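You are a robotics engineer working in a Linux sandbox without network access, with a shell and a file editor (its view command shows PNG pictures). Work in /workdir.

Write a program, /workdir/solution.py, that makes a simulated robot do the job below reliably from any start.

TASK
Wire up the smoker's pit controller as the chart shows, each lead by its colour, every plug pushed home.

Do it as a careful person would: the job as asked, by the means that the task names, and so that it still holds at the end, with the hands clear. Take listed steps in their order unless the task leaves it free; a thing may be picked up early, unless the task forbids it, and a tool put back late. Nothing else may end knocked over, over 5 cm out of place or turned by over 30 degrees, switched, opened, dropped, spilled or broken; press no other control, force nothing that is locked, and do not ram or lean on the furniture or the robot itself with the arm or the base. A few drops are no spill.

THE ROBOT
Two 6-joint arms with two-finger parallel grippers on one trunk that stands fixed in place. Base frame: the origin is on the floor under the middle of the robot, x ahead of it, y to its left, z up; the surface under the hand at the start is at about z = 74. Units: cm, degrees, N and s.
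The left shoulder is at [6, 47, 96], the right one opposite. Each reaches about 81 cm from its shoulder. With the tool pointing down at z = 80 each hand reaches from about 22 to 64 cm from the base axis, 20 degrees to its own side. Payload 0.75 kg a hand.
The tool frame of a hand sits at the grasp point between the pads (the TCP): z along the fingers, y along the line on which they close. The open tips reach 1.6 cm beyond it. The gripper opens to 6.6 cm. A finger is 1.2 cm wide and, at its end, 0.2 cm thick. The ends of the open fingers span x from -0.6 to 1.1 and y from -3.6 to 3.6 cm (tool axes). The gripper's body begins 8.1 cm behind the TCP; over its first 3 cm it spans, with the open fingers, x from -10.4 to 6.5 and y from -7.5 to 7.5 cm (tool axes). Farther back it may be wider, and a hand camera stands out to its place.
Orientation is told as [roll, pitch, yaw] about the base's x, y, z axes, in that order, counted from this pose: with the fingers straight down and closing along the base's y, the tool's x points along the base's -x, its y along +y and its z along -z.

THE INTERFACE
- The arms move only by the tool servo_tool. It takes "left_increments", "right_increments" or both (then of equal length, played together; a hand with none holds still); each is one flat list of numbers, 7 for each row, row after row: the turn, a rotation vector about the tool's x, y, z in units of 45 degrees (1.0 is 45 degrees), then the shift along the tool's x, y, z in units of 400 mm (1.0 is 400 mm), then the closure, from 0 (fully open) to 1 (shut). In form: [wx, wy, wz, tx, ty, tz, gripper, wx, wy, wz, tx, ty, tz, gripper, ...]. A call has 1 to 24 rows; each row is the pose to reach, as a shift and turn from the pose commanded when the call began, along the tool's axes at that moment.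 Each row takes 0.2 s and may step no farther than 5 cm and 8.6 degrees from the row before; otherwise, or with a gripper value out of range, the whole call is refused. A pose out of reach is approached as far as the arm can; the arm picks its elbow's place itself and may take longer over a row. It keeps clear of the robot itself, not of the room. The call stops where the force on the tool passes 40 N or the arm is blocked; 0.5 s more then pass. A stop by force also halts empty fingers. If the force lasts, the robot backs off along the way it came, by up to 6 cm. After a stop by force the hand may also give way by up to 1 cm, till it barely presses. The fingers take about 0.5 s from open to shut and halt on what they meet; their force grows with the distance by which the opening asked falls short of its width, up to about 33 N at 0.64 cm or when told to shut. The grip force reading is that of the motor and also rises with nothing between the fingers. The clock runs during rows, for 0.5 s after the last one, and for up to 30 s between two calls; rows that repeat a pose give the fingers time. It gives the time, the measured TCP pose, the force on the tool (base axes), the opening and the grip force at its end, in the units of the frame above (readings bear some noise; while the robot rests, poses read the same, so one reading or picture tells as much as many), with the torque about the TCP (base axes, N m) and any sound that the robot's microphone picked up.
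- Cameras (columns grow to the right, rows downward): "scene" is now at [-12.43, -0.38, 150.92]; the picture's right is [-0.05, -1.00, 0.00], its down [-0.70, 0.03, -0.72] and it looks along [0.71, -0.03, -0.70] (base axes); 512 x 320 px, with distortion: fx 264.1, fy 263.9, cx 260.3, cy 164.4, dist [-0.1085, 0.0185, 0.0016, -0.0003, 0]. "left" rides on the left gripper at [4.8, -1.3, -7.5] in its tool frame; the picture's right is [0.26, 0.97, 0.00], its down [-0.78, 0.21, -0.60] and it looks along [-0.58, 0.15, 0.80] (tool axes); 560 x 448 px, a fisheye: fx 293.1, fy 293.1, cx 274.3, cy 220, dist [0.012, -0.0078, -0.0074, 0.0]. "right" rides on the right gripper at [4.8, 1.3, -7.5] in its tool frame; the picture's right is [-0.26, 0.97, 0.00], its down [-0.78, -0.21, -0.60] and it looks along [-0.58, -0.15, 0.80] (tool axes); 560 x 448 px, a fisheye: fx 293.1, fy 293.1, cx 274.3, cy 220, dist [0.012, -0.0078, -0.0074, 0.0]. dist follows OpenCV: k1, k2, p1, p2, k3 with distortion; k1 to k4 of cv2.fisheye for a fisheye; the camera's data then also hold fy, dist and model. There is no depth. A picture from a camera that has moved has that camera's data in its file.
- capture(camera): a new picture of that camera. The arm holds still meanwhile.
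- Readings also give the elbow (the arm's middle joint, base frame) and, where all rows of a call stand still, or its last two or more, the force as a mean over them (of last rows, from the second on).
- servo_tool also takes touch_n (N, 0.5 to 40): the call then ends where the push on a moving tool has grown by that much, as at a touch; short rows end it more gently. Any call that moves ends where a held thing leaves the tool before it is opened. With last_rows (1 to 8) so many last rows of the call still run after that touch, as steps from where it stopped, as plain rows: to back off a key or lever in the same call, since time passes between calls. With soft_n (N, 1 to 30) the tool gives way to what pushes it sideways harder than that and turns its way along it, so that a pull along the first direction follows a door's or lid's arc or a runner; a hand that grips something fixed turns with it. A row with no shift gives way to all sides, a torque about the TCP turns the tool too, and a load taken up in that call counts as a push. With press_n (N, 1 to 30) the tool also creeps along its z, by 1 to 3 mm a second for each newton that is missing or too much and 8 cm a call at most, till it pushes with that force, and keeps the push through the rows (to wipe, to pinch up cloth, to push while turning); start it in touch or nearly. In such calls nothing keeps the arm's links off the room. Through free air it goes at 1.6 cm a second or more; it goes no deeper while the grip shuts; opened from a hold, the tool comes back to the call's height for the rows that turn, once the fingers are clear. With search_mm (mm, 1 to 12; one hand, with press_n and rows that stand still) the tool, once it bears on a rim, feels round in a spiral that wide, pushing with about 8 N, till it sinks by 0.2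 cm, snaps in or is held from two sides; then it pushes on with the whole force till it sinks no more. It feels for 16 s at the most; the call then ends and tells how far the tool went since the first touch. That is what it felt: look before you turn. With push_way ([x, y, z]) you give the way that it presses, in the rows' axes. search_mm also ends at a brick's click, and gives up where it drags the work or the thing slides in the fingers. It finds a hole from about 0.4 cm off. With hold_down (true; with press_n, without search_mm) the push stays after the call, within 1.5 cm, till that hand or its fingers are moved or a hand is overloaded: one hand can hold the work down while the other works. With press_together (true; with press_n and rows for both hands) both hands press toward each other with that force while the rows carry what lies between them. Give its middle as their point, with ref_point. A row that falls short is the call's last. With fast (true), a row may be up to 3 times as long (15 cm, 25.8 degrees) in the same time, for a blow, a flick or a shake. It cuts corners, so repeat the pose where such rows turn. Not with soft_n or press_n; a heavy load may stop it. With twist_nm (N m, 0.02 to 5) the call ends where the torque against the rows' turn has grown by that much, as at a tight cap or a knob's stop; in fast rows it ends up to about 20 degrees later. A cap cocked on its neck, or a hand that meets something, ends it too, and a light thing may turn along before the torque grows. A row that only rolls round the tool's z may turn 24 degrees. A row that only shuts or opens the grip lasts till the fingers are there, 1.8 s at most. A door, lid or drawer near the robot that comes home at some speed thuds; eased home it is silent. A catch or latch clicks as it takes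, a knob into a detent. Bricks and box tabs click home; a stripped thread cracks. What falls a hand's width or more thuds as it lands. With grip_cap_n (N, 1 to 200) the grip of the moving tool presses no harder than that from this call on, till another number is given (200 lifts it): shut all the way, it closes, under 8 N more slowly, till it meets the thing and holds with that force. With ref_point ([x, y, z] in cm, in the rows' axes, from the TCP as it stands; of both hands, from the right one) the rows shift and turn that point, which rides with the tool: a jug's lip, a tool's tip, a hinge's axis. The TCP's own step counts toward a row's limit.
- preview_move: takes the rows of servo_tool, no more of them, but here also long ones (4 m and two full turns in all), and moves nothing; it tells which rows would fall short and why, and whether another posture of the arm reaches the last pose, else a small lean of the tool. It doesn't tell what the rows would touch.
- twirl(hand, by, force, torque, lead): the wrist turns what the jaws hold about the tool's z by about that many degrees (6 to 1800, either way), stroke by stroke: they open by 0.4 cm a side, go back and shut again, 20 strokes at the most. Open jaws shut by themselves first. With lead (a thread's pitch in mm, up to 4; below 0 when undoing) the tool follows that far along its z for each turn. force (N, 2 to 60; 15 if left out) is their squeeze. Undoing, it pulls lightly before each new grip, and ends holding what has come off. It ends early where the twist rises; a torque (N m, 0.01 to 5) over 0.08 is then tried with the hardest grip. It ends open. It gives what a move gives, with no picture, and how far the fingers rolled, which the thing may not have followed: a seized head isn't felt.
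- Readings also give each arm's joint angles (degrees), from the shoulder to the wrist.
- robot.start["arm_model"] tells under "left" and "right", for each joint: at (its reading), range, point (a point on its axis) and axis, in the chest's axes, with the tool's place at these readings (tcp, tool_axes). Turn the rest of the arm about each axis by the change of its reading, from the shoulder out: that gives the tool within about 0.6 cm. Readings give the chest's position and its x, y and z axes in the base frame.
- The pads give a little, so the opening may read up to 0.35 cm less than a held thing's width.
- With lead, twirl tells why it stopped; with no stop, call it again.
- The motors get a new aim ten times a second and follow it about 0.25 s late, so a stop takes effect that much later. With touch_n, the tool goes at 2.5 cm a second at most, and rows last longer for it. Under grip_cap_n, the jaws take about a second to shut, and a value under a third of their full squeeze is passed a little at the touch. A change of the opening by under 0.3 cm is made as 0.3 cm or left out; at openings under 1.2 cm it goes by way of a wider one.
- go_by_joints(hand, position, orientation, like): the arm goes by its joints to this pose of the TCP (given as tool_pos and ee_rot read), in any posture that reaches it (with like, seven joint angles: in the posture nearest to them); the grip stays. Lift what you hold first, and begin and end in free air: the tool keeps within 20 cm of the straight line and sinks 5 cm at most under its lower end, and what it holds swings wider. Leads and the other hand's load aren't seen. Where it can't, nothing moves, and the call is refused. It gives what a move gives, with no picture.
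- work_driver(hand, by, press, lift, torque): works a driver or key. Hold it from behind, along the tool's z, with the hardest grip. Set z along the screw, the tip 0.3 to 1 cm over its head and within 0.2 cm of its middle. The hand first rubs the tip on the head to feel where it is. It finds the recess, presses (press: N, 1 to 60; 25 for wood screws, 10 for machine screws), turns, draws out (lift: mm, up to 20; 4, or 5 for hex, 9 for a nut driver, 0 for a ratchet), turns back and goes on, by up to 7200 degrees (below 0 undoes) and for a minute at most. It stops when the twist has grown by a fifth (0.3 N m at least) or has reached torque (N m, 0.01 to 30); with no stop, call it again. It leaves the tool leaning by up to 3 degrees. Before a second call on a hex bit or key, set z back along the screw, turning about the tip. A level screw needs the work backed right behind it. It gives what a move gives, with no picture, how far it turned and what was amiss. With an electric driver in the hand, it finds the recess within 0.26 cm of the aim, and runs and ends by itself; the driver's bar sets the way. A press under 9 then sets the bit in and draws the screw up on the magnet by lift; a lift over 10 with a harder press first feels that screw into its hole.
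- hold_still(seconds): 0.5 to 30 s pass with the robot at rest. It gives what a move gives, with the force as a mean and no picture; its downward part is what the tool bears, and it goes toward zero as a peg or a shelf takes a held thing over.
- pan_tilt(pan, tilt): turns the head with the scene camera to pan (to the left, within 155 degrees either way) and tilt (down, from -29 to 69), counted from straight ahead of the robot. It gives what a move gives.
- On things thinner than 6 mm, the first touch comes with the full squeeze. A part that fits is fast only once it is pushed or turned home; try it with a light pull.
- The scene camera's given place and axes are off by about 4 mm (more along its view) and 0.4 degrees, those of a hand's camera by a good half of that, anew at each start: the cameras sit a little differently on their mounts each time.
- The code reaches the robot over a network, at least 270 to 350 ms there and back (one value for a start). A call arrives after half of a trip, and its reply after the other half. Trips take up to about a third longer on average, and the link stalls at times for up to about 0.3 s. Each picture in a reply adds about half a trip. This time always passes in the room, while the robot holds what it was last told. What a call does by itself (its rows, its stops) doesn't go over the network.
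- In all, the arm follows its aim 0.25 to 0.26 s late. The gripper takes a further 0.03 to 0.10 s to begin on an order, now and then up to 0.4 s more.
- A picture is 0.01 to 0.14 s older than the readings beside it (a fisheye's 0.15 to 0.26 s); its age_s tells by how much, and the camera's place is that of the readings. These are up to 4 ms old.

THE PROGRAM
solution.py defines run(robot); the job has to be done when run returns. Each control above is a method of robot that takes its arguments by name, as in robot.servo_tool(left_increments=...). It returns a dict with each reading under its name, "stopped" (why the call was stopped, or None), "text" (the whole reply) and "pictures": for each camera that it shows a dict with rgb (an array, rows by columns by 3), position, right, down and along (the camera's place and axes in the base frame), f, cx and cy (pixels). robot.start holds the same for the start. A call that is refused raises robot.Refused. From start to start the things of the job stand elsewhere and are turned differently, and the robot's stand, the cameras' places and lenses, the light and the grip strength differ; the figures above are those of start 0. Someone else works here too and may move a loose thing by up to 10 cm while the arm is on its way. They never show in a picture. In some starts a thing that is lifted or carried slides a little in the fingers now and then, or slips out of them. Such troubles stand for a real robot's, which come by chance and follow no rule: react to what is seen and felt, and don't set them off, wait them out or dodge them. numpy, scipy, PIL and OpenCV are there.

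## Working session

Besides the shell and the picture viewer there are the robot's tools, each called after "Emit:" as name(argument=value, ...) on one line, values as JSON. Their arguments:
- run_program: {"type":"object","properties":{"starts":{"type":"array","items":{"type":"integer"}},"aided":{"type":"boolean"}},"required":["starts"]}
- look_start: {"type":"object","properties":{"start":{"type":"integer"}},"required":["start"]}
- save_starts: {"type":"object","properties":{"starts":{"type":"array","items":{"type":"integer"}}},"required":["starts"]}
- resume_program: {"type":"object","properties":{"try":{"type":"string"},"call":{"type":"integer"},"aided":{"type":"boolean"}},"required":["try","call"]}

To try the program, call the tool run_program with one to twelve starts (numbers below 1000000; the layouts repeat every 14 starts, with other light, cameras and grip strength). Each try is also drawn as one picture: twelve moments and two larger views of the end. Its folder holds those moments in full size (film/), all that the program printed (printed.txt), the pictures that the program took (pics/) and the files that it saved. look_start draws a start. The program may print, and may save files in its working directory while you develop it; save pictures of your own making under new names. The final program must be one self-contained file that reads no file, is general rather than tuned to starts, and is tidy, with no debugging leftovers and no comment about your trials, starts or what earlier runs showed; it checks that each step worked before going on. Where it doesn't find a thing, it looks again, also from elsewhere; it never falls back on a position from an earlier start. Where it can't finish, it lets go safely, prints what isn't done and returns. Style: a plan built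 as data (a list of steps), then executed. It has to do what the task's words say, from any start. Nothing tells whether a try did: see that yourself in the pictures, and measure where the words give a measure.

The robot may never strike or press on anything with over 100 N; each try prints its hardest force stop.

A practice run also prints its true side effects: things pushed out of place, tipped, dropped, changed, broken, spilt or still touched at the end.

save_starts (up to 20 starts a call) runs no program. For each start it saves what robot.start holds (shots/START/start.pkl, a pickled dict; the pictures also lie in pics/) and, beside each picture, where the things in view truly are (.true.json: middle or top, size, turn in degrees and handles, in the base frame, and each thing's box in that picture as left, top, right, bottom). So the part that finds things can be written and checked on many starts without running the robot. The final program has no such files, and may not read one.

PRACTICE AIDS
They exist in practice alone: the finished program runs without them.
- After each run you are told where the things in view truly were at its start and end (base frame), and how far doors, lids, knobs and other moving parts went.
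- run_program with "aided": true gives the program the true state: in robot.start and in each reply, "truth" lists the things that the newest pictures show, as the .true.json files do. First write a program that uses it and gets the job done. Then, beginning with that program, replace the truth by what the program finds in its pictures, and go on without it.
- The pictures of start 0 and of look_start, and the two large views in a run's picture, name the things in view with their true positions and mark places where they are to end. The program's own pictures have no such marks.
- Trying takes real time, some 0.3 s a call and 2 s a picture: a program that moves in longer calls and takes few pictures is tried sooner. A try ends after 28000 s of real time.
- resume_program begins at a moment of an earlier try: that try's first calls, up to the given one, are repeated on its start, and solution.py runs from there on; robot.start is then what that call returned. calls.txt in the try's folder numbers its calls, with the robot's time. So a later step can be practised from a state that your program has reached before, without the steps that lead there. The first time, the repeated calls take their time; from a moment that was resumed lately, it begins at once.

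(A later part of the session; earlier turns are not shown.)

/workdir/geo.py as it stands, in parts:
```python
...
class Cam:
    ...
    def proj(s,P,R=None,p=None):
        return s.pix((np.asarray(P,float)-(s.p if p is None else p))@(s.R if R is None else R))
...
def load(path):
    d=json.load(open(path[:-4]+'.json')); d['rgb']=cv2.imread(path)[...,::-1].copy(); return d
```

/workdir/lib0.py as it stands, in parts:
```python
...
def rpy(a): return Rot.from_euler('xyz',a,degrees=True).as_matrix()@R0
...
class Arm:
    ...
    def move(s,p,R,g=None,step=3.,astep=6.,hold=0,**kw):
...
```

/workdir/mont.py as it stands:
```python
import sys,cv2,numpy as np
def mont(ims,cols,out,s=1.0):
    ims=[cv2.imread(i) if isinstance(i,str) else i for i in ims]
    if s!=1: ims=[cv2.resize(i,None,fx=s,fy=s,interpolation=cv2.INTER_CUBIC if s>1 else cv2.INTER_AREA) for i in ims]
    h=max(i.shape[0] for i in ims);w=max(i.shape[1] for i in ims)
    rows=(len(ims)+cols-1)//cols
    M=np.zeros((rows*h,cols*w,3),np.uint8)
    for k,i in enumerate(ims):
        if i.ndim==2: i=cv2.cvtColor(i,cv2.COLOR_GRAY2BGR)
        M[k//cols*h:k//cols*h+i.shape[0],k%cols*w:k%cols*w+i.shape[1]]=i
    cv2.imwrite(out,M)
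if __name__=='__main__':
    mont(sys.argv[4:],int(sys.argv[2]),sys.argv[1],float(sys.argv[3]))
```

View /workdir/v/a.png

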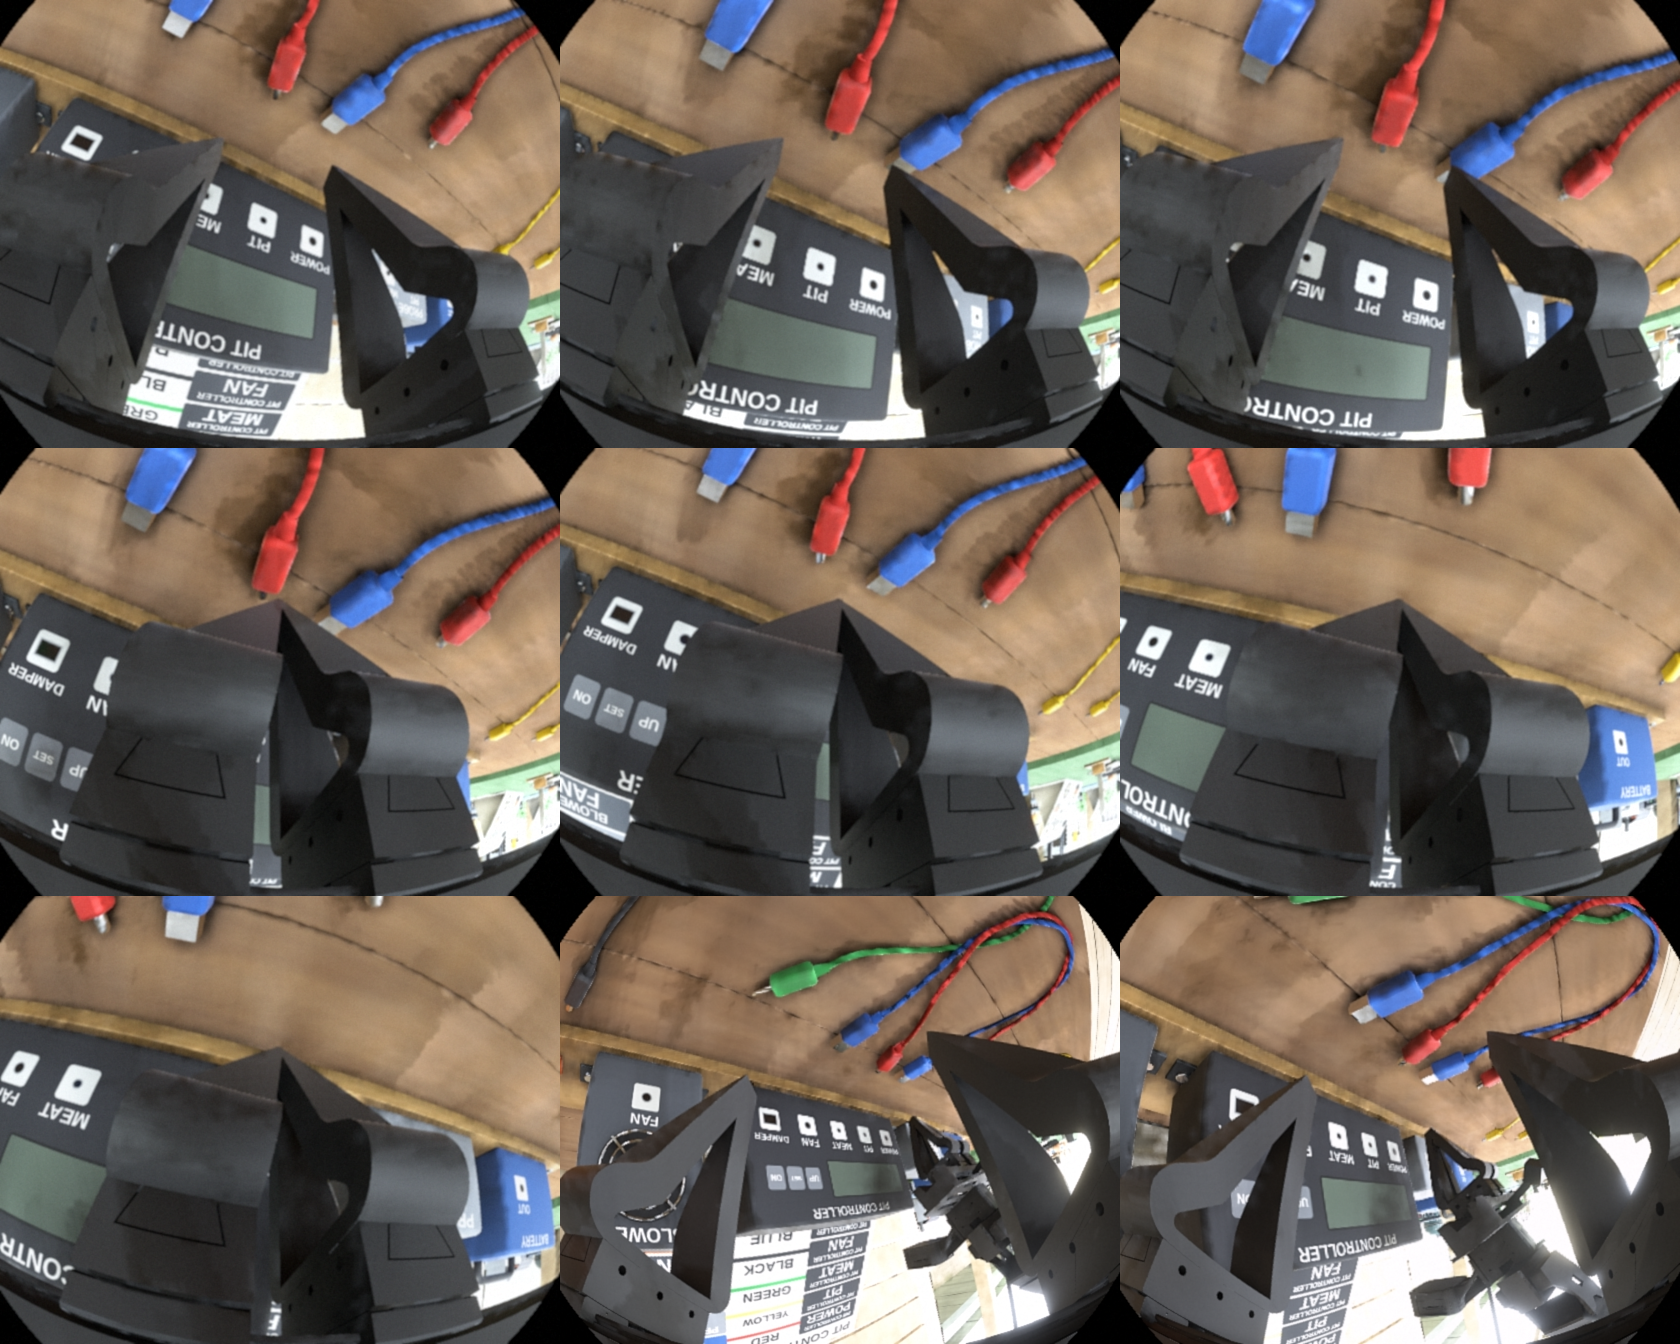

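```bash
cd /workdir; cat > ba0.py <<'EOF'
from geo import *
import glob
from scipy.optimize import least_squares
from scipy import ndimage as ndi
def plates(rgb):
    g=rgb.min(-1).astype(np.float32); g=cv2.GaussianBlur(g,(0,0),0.6)
    out=[]
    for th in (200,185,170,150):
        m=(g>th).astype(np.uint8)
        cs,h=cv2.findContours(m,cv2.RETR_CCOMP,cv2.CHAIN_APPROX_NONE)
        for i,c in enumerate(cs):
            if h[0][i][3]>=0 or h[0][i][2]<0: continue
            A=cv2.contourArea(c)
            if A<120 or A>5000: continue
            j=h[0][i][2]
            if h[0][j][0]>=0: continue
            if A/cv2.contourArea(cv2.convexHull(c))<0.93: continue
            M=cv2.moments(c);H=cv2.moments(cs[j])
            if H['m00']<3: continue
            a=np.array([M['m10'],M['m01']])/M['m00'];b=np.array([H['m10'],H['m01']])/H['m00']
            if np.linalg.norm(a-b)>0.07*np.sqrt(A): continue
            if any(np.linalg.norm(o[0]-b)<5 for o in out): continue
            out.append((b,A,H['m00']/A,c[:,0,:]))
    return out
if __name__=='__main__':
    Y=np.array([37.3,28.4,23.7,14.8,10.5,6.3,2,-2.3,-13.1,-26.2])-1
    S=np.c_[np.full(10,55.0),Y,np.full(10,78.)]
    fs=[f for f in sorted(glob.glob('runs/00[34]_start0/pics/*t.png')) if '000_' not in f]
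    for f in fs:
        c=Cam(load(f));P=plates(c.rgb);uv=c.proj(S)
        s=''
        for b,A,r,_ in P:
            d=b-uv;k=np.argmin(np.linalg.norm(d,axis=1)); s+=' %d:(%.0f,%.0f|%.0f,%.2f)'%(k,*d[k],np.sqrt(A),r)
        print(f[5:8],f[-13:],s)
EOF
python3 ba0.py
```

```text
003 /007_left.png  0:(-14,-8|22,0.16)
003 /009_left.png  2:(-0,142|13,0.43) 1:(-43,31|14,0.41) 0:(-11,-4|27,0.14) 1:(-16,-11|33,0.06) 3:(-11,-15|21,0.13)
003 /012_left.png  2:(-58,131|12,0.54) 1:(-20,40|12,0.35) 2:(-7,-4|32,0.07) 5:(-10,-12|22,0.08)
003 /014_left.png  3:(-6,-2|28,0.16) 4:(-7,-5|30,0.10) 7:(-7,-11|22,0.56) 5:(-21,151|15,0.69)
003 /016_left.png  3:(-4,-2|26,0.14) 4:(-4,-5|27,0.08) 5:(-7,-8|28,0.08)
003 /019_left.png  4:(-55,127|11,0.65) 5:(-6,1|28,0.08) 6:(-7,-1|29,0.15) 8:(-6,-6|21,0.14) 5:(-58,131|12,0.69)
003 /021_left.png  3:(-5,-3|15,0.16)
003 026_right.png  9:(17,2|22,0.47)
003 028_right.png  9:(21,-5|32,0.40) 8:(22,-21|24,0.13)
003 030_right.png  8:(83,167|15,0.71) 8:(18,-4|32,0.15) 7:(17,-18|24,0.46) 5:(-19,-16|20,0.15)
003 033_right.png  8:(37,167|11,0.71) 7:(-11,157|13,0.60) 7:(15,1|32,0.42) 5:(15,-10|27,0.07) 4:(15,-13|23,0.07)
003 035_right.png  8:(10,9|24,0.19) 7:(14,-4|27,0.46)
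003 037_right.png  8:(11,10|16,0.12) 7:(10,3|16,0.39)
004 /005_left.png  0:(-18,-12|35,0.16) 2:(-14,-17|27,0.06) 0:(-11,23|12,0.75)
004 /008_left.png  0:(-12,-5|24,0.13)
004 /010_left.png  0:(-15,-9|19,0.13)
004 /013_left.png  2:(-21,155|14,0.50) 1:(-39,41|16,0.45) 1:(-14,-9|37,0.06) 3:(-13,-16|26,0.14)
004 /015_left.png  0:(-8,2|18,0.16) 1:(-10,-2|25,0.07) 2:(-9,-3|27,0.07) 2:(-40,103|11,0.45)
004 /018_left.png  0:(-10,-3|19,0.15)
004 /020_left.png  2:(-89,139|13,0.58) 3:(-11,-9|35,0.17) 5:(-11,-14|27,0.10) 6:(-8,-15|21,0.19)
004 /023_left.png  2:(-4,2|24,0.05) 3:(-8,-2|25,0.16) 2:(-72,90|11,0.23)
004 /025_left.png  3:(-9,-6|19,0.13) 4:(-9,-7|17,0.08) 2:(-21,102|11,0.25)
004 /028_left.png  4:(-5,-5|35,0.07) 5:(-8,-9|35,0.08) 7:(-7,-12|27,0.45) 5:(-12,181|17,0.73)
004 /030_left.png  3:(-4,3|21,0.16) 4:(-4,1|23,0.11) 5:(-6,-1|25,0.09) 4:(-55,114|11,0.49) 5:(-56,116|11,0.58)
004 /033_left.png  3:(-7,-1|19,0.15) 4:(-7,-3|19,0.09) 5:(-8,-5|18,0.08) 6:(-7,-6|17,0.17)
004 037_right.png  9:(40,25|11,0.68) 9:(20,-3|37,0.38) 8:(23,-23|28,0.11) 9:(13,33|11,0.55)
004 039_right.png  9:(24,-4|24,0.46)
004 042_right.png  9:(14,5|19,0.47)
004 044_right.png  8:(15,-2|36,0.14) 7:(17,-18|29,0.43) 6:(15,-22|23,0.14)
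004 047_right.png  8:(61,128|12,0.45) 8:(21,-2|26,0.12)
004 049_right.png  9:(12,15|14,0.45) 8:(12,7|19,0.13) 5:(8,-8|17,0.07) 4:(7,-11|16,0.06)
004 052_right.png  7:(9,3|36,0.42) 4:(12,-15|27,0.07) 3:(10,-19|21,0.14)
004 054_right.png  7:(-33,119|12,0.56) 8:(13,12|22,0.17) 7:(16,1|25,0.41) 6:(17,-3|24,0.12)
004 057_right.png  8:(9,15|15,0.11) 7:(8,10|19,0.41) 6:(7,7|20,0.11)
004 /061_left.png  3:(-1,2|21,0.16) 4:(-1,-0|24,0.10) 7:(-2,-7|27,0.50) 4:(-62,120|13,0.69)
004 /063_left.png  4:(-66,135|13,0.63) 3:(-2,3|23,0.14) 4:(-2,1|28,0.09)
004 /065_left.png  4:(-65,138|13,0.56) 3:(-2,4|24,0.12) 4:(-3,2|29,0.08)
004 /068_left.png  7:(-5,-7|32,0.50)
004 /070_left.png  7:(-3,-7|29,0.49)
004 /072_left.png  6:(-28,141|12,0.58) 0:(-3,6|14,0.14) 5:(-12,-11|30,0.08) 6:(-11,-13|26,0.16)
004 /075_left.png  5:(-38,171|15,0.68) 5:(-13,-13|33,0.09) 6:(-11,-15|27,0.17) 0:(-2,6|16,0.04)
004 078_right.png  4:(-7,-16|13,0.12) 7:(19,-5|18,0.53) 8:(16,4|24,0.18) 8:(22,142|11,0.57) 5:(-12,-15|16,0.15)
004 080_right.png  4:(-9,-22|18,0.09) 3:(21,-14|12,0.21) 3:(-3,-20|15,0.08)
```

```bash
cd /workdir; cat > ba1.py <<'EOF'
from ba0 import *
Y0=np.array([37.3,28.4,23.7,14.8,10.5,6.3,2,-2.3,-13.1,-26.2])-1
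fs=[f for f in sorted(glob.glob('runs/00[34]_start0/pics/*t.png')) if '000_' not in f and '078_' not in f and '080_' not in f]
D=[]
for f in fs:
    c=Cam(load(f));P=plates(c.rgb);uv=c.proj(np.c_[np.full(10,55.0),Y0,np.full(10,78.)])
    g=c.rgb.astype(np.float32).min(-1); obs=[]
    for b,A,r,_ in P:
        d=b-uv;k=np.argmin(np.linalg.norm(d,axis=1))
        if np.linalg.norm(d[k])>35 or A<15**2: continue
        pts=[]
        for a in np.arange(0,360,10):
            u=np.array([np.cos(np.radians(a)),np.sin(np.radians(a))])
            cc=_-b; j=np.argmax((cc@u)/np.linalg.norm(cc,axis=1)); r0=np.linalg.norm(cc[j])
            t=np.arange(r0-3,r0+3.5,.1); q=b+t[:,None]*u
            v=ndi.map_coordinates(g,[q[:,1],q[:,0]],order=1); mid=(v[:5].mean()+v[-5:].mean())/2
            i=np.argmax(v<mid); pts.append(q[i])
        obs.append((k,c.ray(np.array(pts))))
    if obs: D.append((f,c,obs))
def unpack(x):
    return x[:10],x[10],x[11],x[12],x[13:19].reshape(2,3),x[19:].reshape(-1,6)
def pose(c,f,d,h):
    return c.R@Rot.from_rotvec(d[3:]+h[int('right' in f)],degrees=True).as_matrix(), c.p+d[:3]
def res(x):
    Y,a,b,rc,h,d=unpack(x);r=[]
    for (f,c,obs),di in zip(D,d):
        R,p=pose(c,f,di,h)
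        for k,ray in obs:
            w=ray@R.T;t=(55-p[0])/w[:,0];Q=p+w*t[:,None]
            q=np.abs(Q[:,1:]-[Y[k],78])-[a-rc,b-rc]
            sd=np.linalg.norm(np.maximum(q,0),axis=1)+np.minimum(q.max(1),0)-rc
            r.append(sd/t*293/0.7)
        r.append(di[:3]/0.4);r.append(di[3:]/1.5)
    r.append(h.ravel()/3); r.append((Y-Y0)/.3)
    return np.concatenate(r)
x=np.r_[Y0,1,1,.2,np.zeros(6+6*len(D))]
# init by centres
def res0(x):
    Y,a,b,rc,h,d=unpack(x);r=[]
    for (f,c,obs),di in zip(D,d):
        R,p=pose(c,f,di,h)
        for k,ray in obs: r.append(c.proj([55,Y[k],78],R,p)-c.pix(ray).mean(0))
        r.append(di[:3]/0.4);r.append(di[3:]/1.5)
    r.append(h.ravel()/3); r.append((Y-Y0)/.3); r.append(x[10:13]-[1,1,.2])
    return np.concatenate(r)
x=least_squares(res0,x).x
s=least_squares(res,x,loss='soft_l1',max_nfev=25);x=s.x
Y,a,b,rc,h,d=unpack(x)
print((Y-Y[5]).round(2),Y[5],a,b,rc,h.round(2),np.sqrt(np.mean(s.fun**2)))
out={}
for (f,c,obs),di in zip(D,d):
    out[f]=pose(c,f,di,h)
    print(f[5:8],f[-13:-4],len(obs),di.round(1))
pickle.dump((out,Y),open('ba1.pkl','wb'))
EOF
time python3 ba1.py
```

```text
[ 31.15  22.13  17.64   8.63   4.31   0.    -4.3   -8.55 -19.49 -32.76] 5.140274719292392 1.055158488405748 1.0409683803991268 0.2941126513033623 [[-0.21  0.91 -1.83]
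 [ 1.15 -2.74  4.01]] 2.838132832690485
003 /007_left 1 [ 0.1  0.3 -0.1 -0.9  1.1 -0.1]
003 /009_left 3 [ 0.3  0.6 -0.1 -0.5  0.3 -0.1]
003 /012_left 2 [ 0.3  0.4 -0.   0.   0.2 -0. ]
003 /014_left 3 [0.3 0.1 0.1 0.3 0.3 0.1]
003 /016_left 3 [ 0.3  0.2  0.  -0.  -1.  -0.1]
003 /019_left 3 [ 0.1  0.1 -0.2  0.2 -0.3  0.2]
003 026_right 1 [ 0.4 -0.4 -0.1 -0.3 -0.7  0.2]
003 028_right 2 [ 0.6 -0.8 -0.1 -0.5 -0.8  0.1]
003 030_right 3 [ 0.2 -3.7 -1.6 -2.3 11.1  1.3]
003 033_right 3 [ 0.8 -0.4  0.1  1.5 -0.2 -0.5]
003 035_right 2 [ 0.5 -0.1 -0.   0.4  1.6  0.2]
003 037_right 2 [-0.5 -0.2 -0.1  0.2  0.7 -0.3]
004 /005_left 2 [ 0.2  0.6 -0.1 -1.6  0.6 -0.1]
004 /008_left 1 [ 0.4  0.3 -0.2 -0.6  0.7 -0.2]
004 /010_left 1 [ 0.2  0.2 -0.  -1.3  1.4 -0.5]
004 /013_left 2 [ 0.5  0.5  0.   0.1  0.2 -0.1]
004 /015_left 3 [ 0.3  0.3 -0.2 -0.1  0.  -0.2]
004 /018_left 1 [ 0.3  0.3 -0.1 -0.6  0.4  0. ]
004 /020_left 3 [ 0.3  0.4  0.1  0.1 -0.1 -0. ]
004 /023_left 2 [ 0.2  0.7  0.   0.9 -1.3  0.4]
004 /025_left 2 [-0.   0.3 -0.1 -0.7  0.1 -0.1]
004 /028_left 3 [0.4 0.1 0.2 0.6 0.1 0.1]
004 /030_left 3 [ 0.2  0.  -0.1  0.6 -0.3  0.2]
004 /033_left 4 [-0.   0.1  0.1 -0.1 -0.1 -0.1]
004 037_right 2 [ 0.7 -0.8 -0.2 -0.9 -0.6  0.2]
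004 039_right 1 [ 0.5 -0.3 -0.1 -1.  -1.5  0.7]
004 042_right 1 [ 0.3 -0.3 -0.2  0.5 -0.1 -0.2]
004 044_right 3 [ 0.6 -0.4  0.  -0.  -0.5 -0. ]
004 047_right 1 [ 0.5 -0.2 -0.2 -0.7 -0.7  0.4]
004 049_right 3 [ 0.1 -0.3 -0.2  0.8  0.8 -0.4]
004 052_right 3 [ 0.8 -0.2  0.1  1.4  0.5 -0.4]
004 054_right 3 [ 0.5  0.4 -0.   0.1 -1.1  0.5]
004 057_right 3 [ 0.3  0.4 -0.3  0.6  0.3 -0.9]
004 /061_left 3 [ 0.4  0.   0.1  1.  -0.2  0.4]
004 /063_left 2 [ 0.2  0.  -0.   0.6 -0.5  0.2]
004 /065_left 2 [ 0.3  0.  -0.1  0.6 -0.4  0.2]
004 /068_left 1 [ 0.1 -0.  -0.1  0.1 -0.1 -0. ]
004 /070_left 1 [ 0.1 -0.  -0.   0.5 -0.1 -0. ]
004 /072_left 2 [ 0.2  0.3 -0.  -0.1 -0.2 -0.2]
004 /075_left 3 [ 0.5  0.4 -0.   0.2 -0.6 -0.1]
real	0m30.659s
user	0m35.780s
sys	0m0.367s
```

```bash
cd /workdir; cat > ortho.py <<'EOF'
from geo import *
import sys
out,Y=pickle.load(open(sys.argv[1],'rb'))
def ortho(f,yc,W=13,s=22):
    c=Cam(load(f));R,p=out[f]
    ys=yc+W-np.arange(2*W*s)/s; zs=12-np.arange(17*s)/s
    yy,zz=np.meshgrid(ys,zs)
    uv=c.proj(np.stack([np.full_like(yy,55),yy+Y[5],zz+78],-1),R,p).astype(np.float32)
    im=cv2.remap(c.rgb[...,::-1],uv[...,0],uv[...,1],cv2.INTER_CUBIC)
    for y in range(int(yc-W)+1,int(yc+W)):
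        x=int((yc+W-y)*s); cv2.line(im,(x,0),(x,8),(0,0,255),1); cv2.line(im,(x,12*s-3),(x,12*s+3),(0,0,255),1)
        if y%2==0: cv2.putText(im,str(y),(x-8,20),0,.4,(0,0,255),1)
    for z in range(-4,12):
        v=int((12-z)*s); cv2.line(im,(0,v),(8,v),(0,0,255),1); cv2.putText(im,str(z),(10,v+4),0,.4,(0,0,255),1)
    return im
from mont import mont
A='runs/003_start0/pics/';B='runs/004_start0/pics/'
mont([ortho(B+'015_left.png',26),ortho(B+'010_left.png',28),ortho(B+'023_left.png',16),ortho(B+'030_left.png',4),ortho(B+'033_left.png',2),ortho(B+'052_right.png',-4),ortho(B+'054_right.png',-14),ortho(B+'049_right.png',-24),ortho(A+'026_right.png',-30)],3,'v/a.png')
EOF
python3 ortho.py ba1.pkl
```

```text
(no output)
```

View /workdir/v/a.png

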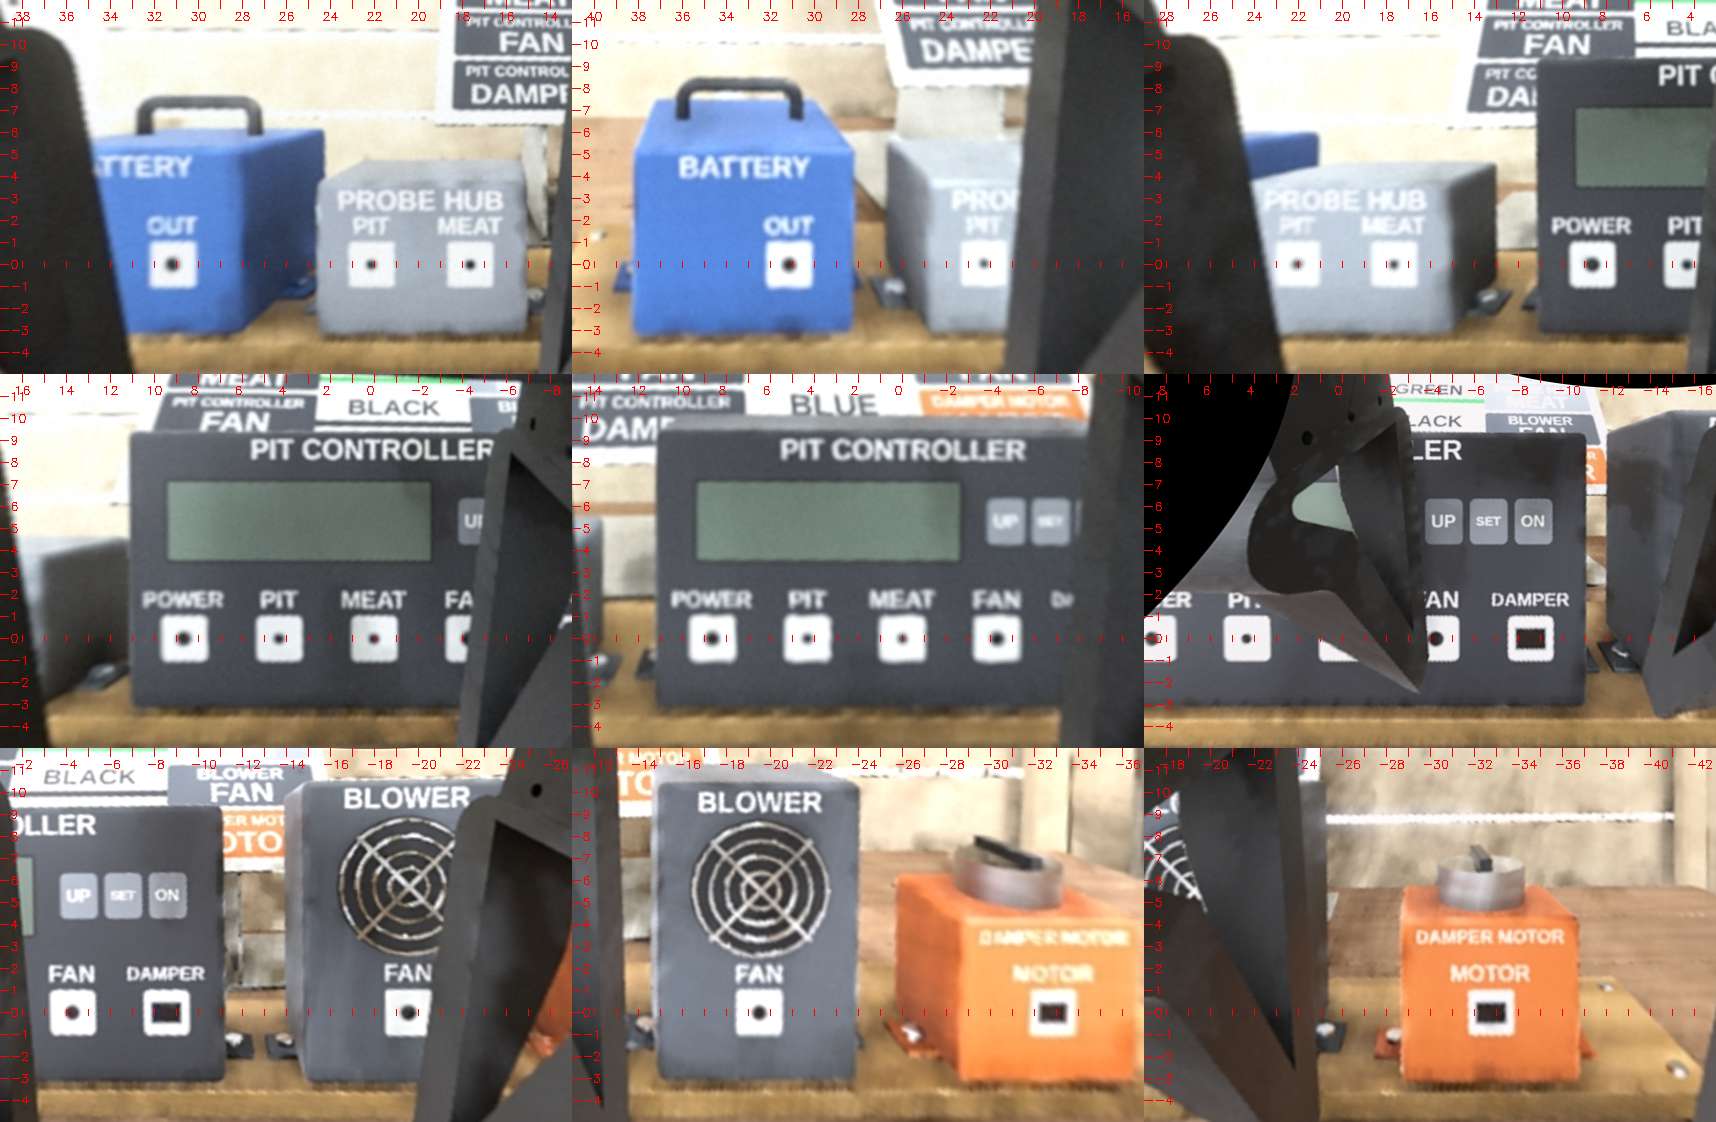

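```bash
cd /workdir; cat > kin.py <<'EOF'
import numpy as np
from scipy.spatial.transform import Rotation as Rot
J=[0,1,3,4,5,6]
class Kin:
    def __init__(s,start,n):
        m=start['arm_model'][n]; C=np.array(start['chest axes'],float).T; c=np.array(start['chest position'])
        s.q0=np.array(m['at'])[J]; s.pt=np.array(m['point'])[J]@C.T+c; s.ax=np.array(m['axis'])[J]@C.T
        s.ax/=np.linalg.norm(s.ax,axis=1,keepdims=True)
        s.tcp=C@m['tcp']+c; u,_,vt=np.linalg.svd(C@np.array(m['tool_axes']).T); s.R=u@vt
    def fk(s,q,jac=False):
        R=np.eye(3);t=np.zeros(3);A=[];P=[]
        for a,p,d in zip(s.ax,s.pt,q-s.q0):
            A.append(R@a);P.append(R@p+t)
            Q=Rot.from_rotvec(a*d,degrees=True).as_matrix()
            t=t+R@(p-Q@p);R=R@Q
        p=R@s.tcp+t;R=R@s.R
        if jac:
            A=np.array(A);return p,R,np.vstack([np.cross(A,p-np.array(P)).T*np.pi/180,A.T])
        return p,R
    def ik(s,p,R,q):
        q=np.array(q,float)
        for _ in range(30):
            p1,R1,Jm=s.fk(q,True); e=np.r_[p-p1,Rot.from_matrix(R@R1.T).as_rotvec(degrees=True)]
            if np.abs(e).max()<1e-4: break
            d=np.linalg.solve(Jm.T@Jm+1e-5*np.eye(6),Jm.T@e); q+=d*min(1,15/np.abs(d).max())
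        return q
EOF
cat > an1.py <<'EOF'
from kin import *; from lib0 import rpy,torpy; import pickle,re
st=pickle.load(open('shots/0/start.pkl','rb'));K={n:Kin(st,n) for n in ('left','right')}
np.set_printoptions(suppress=True,precision=2,linewidth=200)
prev={n:K[n].q0 for n in K}
for l in open('runs/004_start0/printed.txt'):
    if ' cmd ' not in l: continue
    n=l.split()[0]; v=[np.array([float(x) for x in re.split('[ ,]+',g.strip())]) for g in re.findall(r'\[([^\]]*)\]',l)]
    q=v[5][J]; qc=K[n].ik(v[0],rpy(v[1]),q); p,R=K[n].fk(q)
    print(n[0],'dq',(qc-prev[n]).round(0),'lag',(qc-q).round(2),'fkerr',(p-v[2]).round(2),'F',v[4]); prev[n]=qc
EOF
python3 an1.py
cat lib0.py > solution.py; cat >> solution.py <<'EOF'
def run(robot):
    L=Arm(robot,'left');Rr=Arm(robot,'right')
    L.move([28,48,100],rpy([0,0,0]))
    Rr.move([28,-48,100],rpy([0,0,0]))
    robot.pan_tilt(pan=0,tilt=48)
    o=robot.capture(camera='scene')
    pickle.dump(o,open('log.pkl','wb'))
EOF
```

```text
l dq [-18. -31.  41.   0. -11. -17.] lag [-0.17 -0.25 -0.05 -0.18 -0.06  0.18] fkerr [-0.    0.01 -0.  ] F [ 8.7 -3.3  2.9]
r dq [-45. -40.  63.   0. -24. -45.] lag [ 0.36 -0.55 -0.13 -0.68  0.03  0.71] fkerr [-0.   -0.03  0.02] F [7.6 3.  3.4]
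l dq [  1.  42.  -4. -31. -62.  30.] lag [-0.29  0.79 -0.7  -0.49 -0.1  -0.27] fkerr [ 0.01 -0.04  0.01] F [-7.2  3.8  4.8]
l dq [ 12.  -8.  10. -10.   8.  29.] lag [ 0.06 -0.99  0.51 -0.71  0.16  0.47] fkerr [ 0.02 -0.02 -0.  ] F [ 9.7 -4.2 -6.3]
l dq [-15. -16.  10.  42.   1. -77.] lag [-0.84 -0.62  0.23 -0.18  0.04 -0.73] fkerr [ 0.02  0.   -0.01] F [ 9.2 -3.4 -5.9]
l dq [ 17.  29. -30. -36.   0.  63.] lag [ 0.02  0.69 -0.38 -0.71  0.12  0.34] fkerr [ 0.   -0.02 -0.02] F [-8.2  6.7  2.9]
l dq [11. -6.  7. -2.  9. 21.] lag [ 0.18 -1.64  0.83 -0.06 -0.06  0.16] fkerr [ 0.03  0.01 -0.  ] F [ 6.9 -5.1 -6.4]
l dq [-10. -17.  15.  24.  -6. -54.] lag [-0.35 -0.75  0.29  0.06 -0.16 -0.49] fkerr [ 0.04 -0.02 -0.02] F [ 8.1 -7.  -4. ]
l dq [  9.  32. -38. -20.   8.  38.] lag [ 0.42  0.66 -0.08 -0.75 -0.14  0.76] fkerr [-0.02  0.02 -0.02] F [-9.4  8.4  1.6]
l dq [10. -4.  4.  1.  9. 18.] lag [-0.   -1.75  0.69  0.65 -0.07 -0.27] fkerr [-0.02 -0.03  0.02] F [  7.8 -10.3  -5.2]
l dq [ -6. -18.  20.  14. -10. -39.] lag [-0.3  -1.35  0.31  0.48 -0.16 -0.64] fkerr [ 0.03 -0.01 -0.03] F [ 7.  -9.4 -3.3]
l dq [  2.  31. -42. -11.  11.  22.] lag [ 0.09  0.11  0.36 -0.28 -0.49  0.28] fkerr [-0.    0.01 -0.06] F [-10.6  12.2   2. ]
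l dq [ 9. -3.  2.  1. 10. 16.] lag [ 0.38 -2.5   1.49  0.19 -0.42  0.42] fkerr [-0.    0.02 -0.01] F [ 6.4 -8.8 -4.5]
l dq [ -4. -20.  25.  10. -13. -32.] lag [-0.1  -1.62  0.09  0.76  0.32 -0.62] fkerr [-0.02  0.01 -0.04] F [  6.9 -11.7  -3.2]
l dq [-37. -43.  22.  18.  35. -34.] lag [-0.07 -0.35 -0.35 -0.28  0.44 -0.02] fkerr [ 0.02 -0.03  0.  ] F [ 5.7 -1.3 -0.7]
r dq [ 15.  47. -13. -41. -55.  51.] lag [-0.02  0.87 -0.82 -1.33 -0.05  0.72] fkerr [-0.05  0.03 -0.07] F [-7.8 -5.4  4.5]
r dq [ -1. -13.  18.  12.  -6. -19.] lag [-0.37 -1.17  0.12 -1.04  0.25  0.17] fkerr [-0.   -0.    0.03] F [ 6.5  4.6 -5.5]
r dq [ 15.  -1. -11.   4.  26.  30.] lag [ 0.1  -0.53 -1.12 -0.28  0.7   0.36] fkerr [0.02 0.04 0.02] F [ 0.2 -0.9 -6.5]
r dq [ -1.  24. -27. -10.  -7.  -8.] lag [-0.08  0.38  0.31 -1.3  -0.43  0.82] fkerr [-0.04 -0.01 -0.09] F [-8.6 -7.3  3.1]
r dq [  2. -13.  21.   5.  -8.  -9.] lag [-0.15 -1.61  1.06 -0.38 -0.75 -0.14] fkerr [-0.04 -0.   -0.02] F [ 7.6  7.2 -4.8]
r dq [ 10.   3. -17.   7.  27.  23.] lag [ 0.26  0.55 -0.12 -0.35 -0.11  0.47] fkerr [-0.01 -0.04 -0.02] F [-5.8 -9.2  0.3]
r dq [ -4.  25. -34.  -7.  -3. -16.] lag [-0.42  0.1   0.3  -0.39 -0.54 -0.34] fkerr [ 0.03 -0.04  0.  ] F [-10.4 -13.8   1.9]
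r dq [  3. -16.  27.   3. -11.  -5.] lag [-0.02 -1.89  1.04 -0.54 -0.48  0.44] fkerr [-0.01  0.03  0.01] F [ 7.2 11.6 -5.7]
r dq [  7.   9. -27.   6.  30.  21.] lag [ 0.07  0.25 -0.01 -0.17 -0.13  0.15] fkerr [ 0.03 -0.05 -0.04] F [ -6.9 -15.   -0.2]
r dq [-46. -66.  64.  20.   6. -67.] lag [ 0.26 -0.75 -0.13 -0.78  0.83  0.31] fkerr [-0.01  0.02  0.01] F [7.7 2.6 1. ]
l dq [ 38.  69. -61. -26. -13.  67.] lag [ 0.22  0.79 -1.36  0.22  0.77  0.02] fkerr [-0.03 -0.03 -0.08] F [-10.1  15.7   0.8]
l dq [-0.  4.  1. -1. -4.  2.] lag [ 0.12  1.11 -0.45  0.12  0.04  0.1 ] fkerr [-0.04 -0.05 -0.02] F [ 2.5 -2.5  3.7]
l dq [ 0.  3.  1. -1. -4.  3.] lag [ 0.55  3.4   0.64 -1.   -3.96  2.9 ] fkerr [-0.02  0.02  0.01] F [-5.5  8.6 -1. ]
l dq [-1. -4.  0.  1.  3. -3.] lag [-0.11 -0.39  1.18 -0.32 -1.62  0.56] fkerr [0.   0.   0.02] F [-4.8  7.4 -1.4]
l dq [ 0. -4. -1.  1.  4. -2.] lag [-0.11 -1.74  1.08  0.02 -1.49  0.46] fkerr [ 0.03 -0.    0.02] F [-0.5  0.3 -5.8]
l dq [-10. -11.  27.  -2. -26. -18.] lag [-0.7  -1.12  1.13 -0.36 -1.75 -0.21] fkerr [-0.04 -0.   -0.05] F [  9.6 -12.1  -6.5]
l dq [-2.  5. -4.  0. -1. -2.] lag [-0.56  1.34 -0.08 -0.01 -1.49 -0.32] fkerr [-0.04  0.   -0.04] F [-9.4  7.9  3.5]
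r dq [ 28.  43. -16.  20. -55. -48.] lag [ 0.04 -0.3  -0.07 -1.03 -0.27  0.44] fkerr [-0.    0.02 -0.03] F [-6.1 -5.8  3.5]
r dq [ -1.  16. -22.   8.  11. -20.] lag [ 0.08  0.   -0.48 -1.13 -0.13  0.76] fkerr [ 0.02 -0.02  0.05] F [-9.  -7.5  3.3]
```

Emit:
run_program(starts=[1,2,6,7,8], aided=true)

```text
start 1: the program ran to its end; ended at 9 s after 4 calls; force stops 0; side effects: none; picture: runs/005_start1/film.png
truly, at the start (base frame, cm): yellow lead middle [26.7, 27.9, 74.2]; yellow plug middle [38.5, 33.6, 74.6], turned -87.0 degrees; yellow plug middle [39.1, 23.6, 74.6], turned -87.0 degrees; red lead middle [30.5, 8.6, 74.3]; red plug middle [42.6, 13.1, 74.6], turned -93.0 degrees; red plug middle [42.2, 3.1, 74.6], turned -93.0 degrees; blue lead middle [35.2, -10.1, 74.3]; blue plug middle [46.3, -3.2, 74.6], turned -80.0 degrees; blue plug middle [48.0, -13.0, 74.6], turned -80.0 degrees; green lead middle [30.0, -25.5, 74.3]; green plug middle [39.5, -16.5, 74.6], turned -69.0 degrees; green plug middle [43.1, -25.9, 74.6], turned -69.0 degrees; black lead middle [32.8, -39.6, 74.3]; black plug middle [43.8, -32.7, 74.6], turned -81.0 degrees; black plug middle [45.4, -42.6, 74.6], turned -81.0 degrees; wiring chart middle [76.6, -1.8, 91.8], turned -92.0 degrees
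truly, at the end (base frame, cm): yellow lead middle [26.7, 27.9, 74.2]; yellow plug middle [38.5, 33.6, 74.6], turned -87.0 degrees; yellow plug middle [39.1, 23.6, 74.6], turned -87.0 degrees; red lead middle [30.5, 8.6, 74.3]; red plug middle [42.6, 13.1, 74.6], turned -93.0 degrees; red plug middle [42.2, 3.1, 74.6], turned -93.0 degrees; blue lead middle [35.2, -10.1, 74.3]; blue plug middle [46.3, -3.2, 74.6], turned -80.0 degrees; blue plug middle [48.0, -13.0, 74.6], turned -80.0 degrees; green lead middle [30.0, -25.5, 74.3]; green plug middle [39.5, -16.5, 74.6], turned -69.0 degrees; green plug middle [43.1, -25.9, 74.6], turned -69.0 degrees; black lead middle [32.8, -39.6, 74.3]; black plug middle [43.8, -32.7, 74.6], turned -81.0 degrees; black plug middle [45.4, -42.6, 74.6], turned -81.0 degrees
left cmd [ 28.  48. 100.] [0. 0. 0.] got [28.05, 47.86, 99.9] [-0.9, 0.3, 0.0] F [9.1, -0.3, 3.6] q [-3.1, -24.9, 0.0, 126.1, 0.9, 79.1, -3.3] None t 3.5
right cmd [ 28. -48. 100.] [ 0.  0. -0.] got [28.16, -47.8, 99.85] [0.8, 0.5, 0.2] F [8.0, 0.9, 2.7] q [-2.7, -24.5, 0.0, 125.9, 0.7, 79.2, -3.1] None t 6.6

start 2: the program ran to its end; ended at 9 s after 4 calls; force stops 0; side effects: none; picture: runs/005_start2/film.png
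truly, at the start (base frame, cm): yellow lead middle [29.9, 23.2, 74.4]; yellow plug middle [37.6, 33.8, 74.6], turned -59.0 degrees; yellow plug middle [42.8, 25.3, 74.6], turned -59.0 degrees; red lead middle [29.5, 15.4, 74.3]; red plug middle [41.7, 19.9, 74.7], turned -94.0 degrees; red plug middle [41.0, 9.8, 74.6], turned -92.0 degrees; blue lead middle [27.4, -5.2, 74.3]; blue plug middle [37.6, 3.0, 74.6], turned -74.0 degrees; blue plug middle [40.4, -6.6, 74.6], turned -74.0 degrees; green lead middle [28.0, -22.4, 74.3]; green plug middle [39.3, -15.7, 74.6], turned -82.0 degrees; green plug middle [40.7, -25.6, 74.6], turned -82.0 degrees; black lead middle [29.7, -42.1, 74.3]; black plug middle [39.6, -33.8, 74.6], turned -73.0 degrees; black plug middle [42.6, -43.4, 74.6], turned -73.0 degrees; wiring chart middle [73.3, -9.1, 91.8], turned -87.0 degrees
truly, at the end (base frame, cm): yellow lead middle [29.9, 23.2, 74.4]; yellow plug middle [37.6, 33.8, 74.6], turned -59.0 degrees; yellow plug middle [42.8, 25.3, 74.6], turned -59.0 degrees; red lead middle [29.5, 15.4, 74.3]; red plug middle [41.7, 19.9, 74.7], turned -94.0 degrees; red plug middle [41.0, 9.8, 74.6], turned -92.0 degrees; blue lead middle [27.4, -5.2, 74.3]; blue plug middle [37.6, 3.0, 74.6], turned -74.0 degrees; blue plug middle [40.4, -6.6, 74.6], turned -74.0 degrees; green lead middle [28.0, -22.4, 74.3]; green plug middle [39.3, -15.7, 74.6], turned -82.0 degrees; green plug middle [40.7, -25.6, 74.6], turned -82.0 degrees; black lead middle [29.7, -42.1, 74.3]; black plug middle [39.6, -33.8, 74.6], turned -73.0 degrees; black plug middle [42.6, -43.4, 74.6], turned -73.0 degrees
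left cmd [ 28.  48. 100.] [-0.  0.  0.] got [28.12, 47.89, 99.82] [-0.9, 0.5, -0.2] F [9.1, -0.7, 4.9] q [-3.0, -24.6, 0.0, 126.0, 0.9, 79.1, -3.4] None t 3.6
right cmd [ 28. -48. 100.] [ 0.  0. -0.] got [28.25, -47.7, 99.87] [0.4, 0.6, 0.0] F [10.1, 0.2, 4.4] q [-2.2, -24.3, 0.0, 125.7, 0.4, 79.2, -2.4] None t 6.3

start 6: the program ran to its end; ended at 8 s after 4 calls; force stops 0; side effects: none; picture: runs/005_start6/film.png
truly, at the start (base frame, cm): yellow lead middle [28.8, 36.1, 74.3]; yellow plug middle [42.5, 36.3, 74.6], turned -101.0 degrees; yellow plug middle [38.1, 28.7, 74.6], turned -104.0 degrees; red lead middle [32.5, 19.6, 74.3]; red plug middle [45.6, 18.7, 74.6], turned -110.0 degrees; red plug middle [40.8, 10.1, 74.6], turned -117.0 degrees; blue lead middle [34.0, -7.2, 74.3]; blue plug middle [44.2, 1.0, 74.6], turned -74.0 degrees; blue plug middle [47.0, -8.7, 74.6], turned -74.0 degrees; green lead middle [27.1, -17.6, 74.3]; green plug middle [34.0, -6.4, 74.7], turned -54.0 degrees; green plug middle [39.8, -14.5, 74.6], turned -54.0 degrees; black lead middle [36.8, -42.7, 74.3]; black plug middle [47.6, -35.6, 74.6], turned -80.0 degrees; black plug middle [49.4, -45.5, 74.6], turned -80.0 degrees
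truly, at the end (base frame, cm): yellow lead middle [28.8, 36.1, 74.3]; yellow plug middle [42.5, 36.3, 74.6], turned -101.0 degrees; yellow plug middle [38.1, 28.7, 74.6], turned -104.0 degrees; red lead middle [32.5, 19.6, 74.3]; red plug middle [45.6, 18.7, 74.6], turned -110.0 degrees; red plug middle [40.8, 10.1, 74.6], turned -117.0 degrees; blue lead middle [34.0, -7.2, 74.3]; blue plug middle [44.2, 1.0, 74.6], turned -74.0 degrees; blue plug middle [47.0, -8.7, 74.6], turned -74.0 degrees; green lead middle [27.1, -17.6, 74.3]; green plug middle [34.0, -6.4, 74.7], turned -54.0 degrees; green plug middle [39.8, -14.5, 74.6], turned -54.0 degrees; black lead middle [36.8, -42.7, 74.3]; black plug middle [47.6, -35.6, 74.6], turned -80.0 degrees; black plug middle [49.4, -45.5, 74.6], turned -80.0 degrees
left cmd [ 28.  48. 100.] [-0.  0.  0.] got [28.26, 47.95, 99.85] [-0.8, 0.8, -0.1] F [8.5, -0.4, 1.7] q [-3.2, -24.0, 0.0, 125.6, 0.8, 79.3, -3.5] None t 3.3
right cmd [ 28. -48. 100.] [0. 0. 0.] got [28.21, -47.81, 99.81] [0.5, 0.6, 0.1] F [9.4, 0.0, 5.0] q [-2.6, -24.4, 0.0, 125.9, 0.5, 79.1, -2.8] None t 6.0

start 7: the program ran to its end; ended at 9 s after 4 calls; force stops 0; side effects: none; picture: runs/005_start7/film.png
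truly, at the start (base frame, cm): yellow lead middle [34.3, 34.4, 74.3]; yellow plug middle [44.6, 42.6, 74.6], turned -74.0 degrees; yellow plug middle [47.3, 32.9, 74.6], turned -74.0 degrees; red lead middle [25.3, 11.2, 74.2]; red plug middle [38.2, 10.0, 74.6], turned -117.0 degrees; red plug middle [33.4, 1.0, 74.7], turned -123.0 degrees; blue lead middle [29.2, -1.6, 74.4]; blue plug middle [41.0, 5.0, 74.6], turned -79.0 degrees; blue plug middle [41.5, -5.1, 74.6], turned -86.0 degrees; green lead middle [25.3, -12.4, 74.2]; green plug middle [37.6, -9.0, 74.7], turned -102.0 degrees; green plug middle [36.9, -19.5, 74.6], turned -101.0 degrees; black lead middle [28.7, -26.3, 74.3]; black plug middle [41.7, -26.2, 74.6], turned -115.0 degrees; black plug middle [37.7, -35.3, 74.6], turned -114.0 degrees
truly, at the end (base frame, cm): yellow lead middle [34.3, 34.4, 74.3]; yellow plug middle [44.6, 42.6, 74.6], turned -74.0 degrees; yellow plug middle [47.3, 32.9, 74.6], turned -74.0 degrees; red lead middle [25.3, 11.2, 74.2]; red plug middle [38.2, 10.0, 74.6], turned -117.0 degrees; red plug middle [33.4, 1.0, 74.7], turned -123.0 degrees; blue lead middle [29.2, -1.6, 74.4]; blue plug middle [41.0, 5.0, 74.6], turned -79.0 degrees; blue plug middle [41.5, -5.1, 74.6], turned -86.0 degrees; green lead middle [25.3, -12.4, 74.2]; green plug middle [37.6, -9.0, 74.7], turned -102.0 degrees; green plug middle [36.9, -19.5, 74.6], turned -101.0 degrees; black lead middle [28.7, -26.3, 74.3]; black plug middle [41.7, -26.2, 74.6], turned -115.0 degrees; black plug middle [37.7, -35.3, 74.6], turned -114.0 degrees
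left cmd [ 28.  48. 100.] [-0.  0.  0.] got [28.09, 47.88, 99.71] [-0.7, 0.7, -0.1] F [9.7, -1.7, 3.1] q [-2.8, -24.4, 0.0, 126.1, 0.6, 79.1, -3.1] None t 3.2
right cmd [ 28. -48. 100.] [ 0.  0. -0.] got [27.98, -48.11, 99.89] [0.7, 0.5, 0.1] F [5.0, -0.8, 3.0] q [-3.5, -24.9, 0.0, 126.1, 0.7, 79.3, -3.8] None t 6.9

start 8: the program ran to its end; ended at 8 s after 4 calls; force stops 0; side effects: none; picture: runs/005_start8/film.png
truly, at the start (base frame, cm): yellow lead middle [35.4, 38.4, 74.3]; yellow plug middle [48.5, 37.1, 74.6], turned -118.0 degrees; yellow plug middle [43.8, 28.3, 74.6], turned -118.0 degrees; red lead middle [34.8, 15.4, 74.3]; red plug middle [47.5, 18.3, 74.6], turned -96.0 degrees; red plug middle [45.6, 9.1, 74.7], turned -98.0 degrees; blue lead middle [33.2, 4.2, 74.4]; blue plug middle [45.7, 1.1, 74.6], turned -126.0 degrees; blue plug middle [40.1, -7.2, 74.6], turned -126.0 degrees; green lead middle [32.5, -18.2, 74.3]; green plug middle [45.7, -17.8, 74.6], turned -111.0 degrees; green plug middle [42.1, -27.1, 74.6], turned -111.0 degrees; black lead middle [26.7, -35.2, 74.2]; black plug middle [39.1, -31.4, 74.6], turned -96.0 degrees; black plug middle [38.0, -41.4, 74.6], turned -96.0 degrees; wiring chart middle [77.8, -8.9, 91.8], turned -94.0 degrees
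truly, at the end (base frame, cm): yellow lead middle [35.4, 38.4, 74.3]; yellow plug middle [48.5, 37.1, 74.6], turned -118.0 degrees; yellow plug middle [43.8, 28.3, 74.6], turned -118.0 degrees; red lead middle [34.8, 15.4, 74.3]; red plug middle [47.5, 18.3, 74.6], turned -96.0 degrees; red plug middle [45.6, 9.1, 74.7], turned -98.0 degrees; blue lead middle [33.2, 4.2, 74.4]; blue plug middle [45.7, 1.1, 74.6], turned -126.0 degrees; blue plug middle [40.1, -7.2, 74.6], turned -126.0 degrees; green lead middle [32.5, -18.2, 74.3]; green plug middle [45.7, -17.8, 74.6], turned -111.0 degrees; green plug middle [42.1, -27.1, 74.6], turned -111.0 degrees; black lead middle [26.7, -35.2, 74.2]; black plug middle [39.1, -31.4, 74.6], turned -96.0 degrees; black plug middle [38.0, -41.4, 74.6], turned -96.0 degrees
left cmd [ 28.  48. 100.] [-0.  0.  0.] got [28.02, 47.88, 99.72] [-0.8, 0.5, 0.0] F [9.1, 0.4, 3.6] q [-2.9, -24.8, 0.0, 126.4, 0.8, 78.9, -3.2] None t 3.5
right cmd [ 28. -48. 100.] [ 0.  0. -0.] got [28.22, -47.86, 99.87] [0.6, 0.1, 0.2] F [9.0, -0.4, 4.2] q [-2.7, -24.7, 0.0, 126.0, 0.6, 78.9, -3.1] None t 6.4
```

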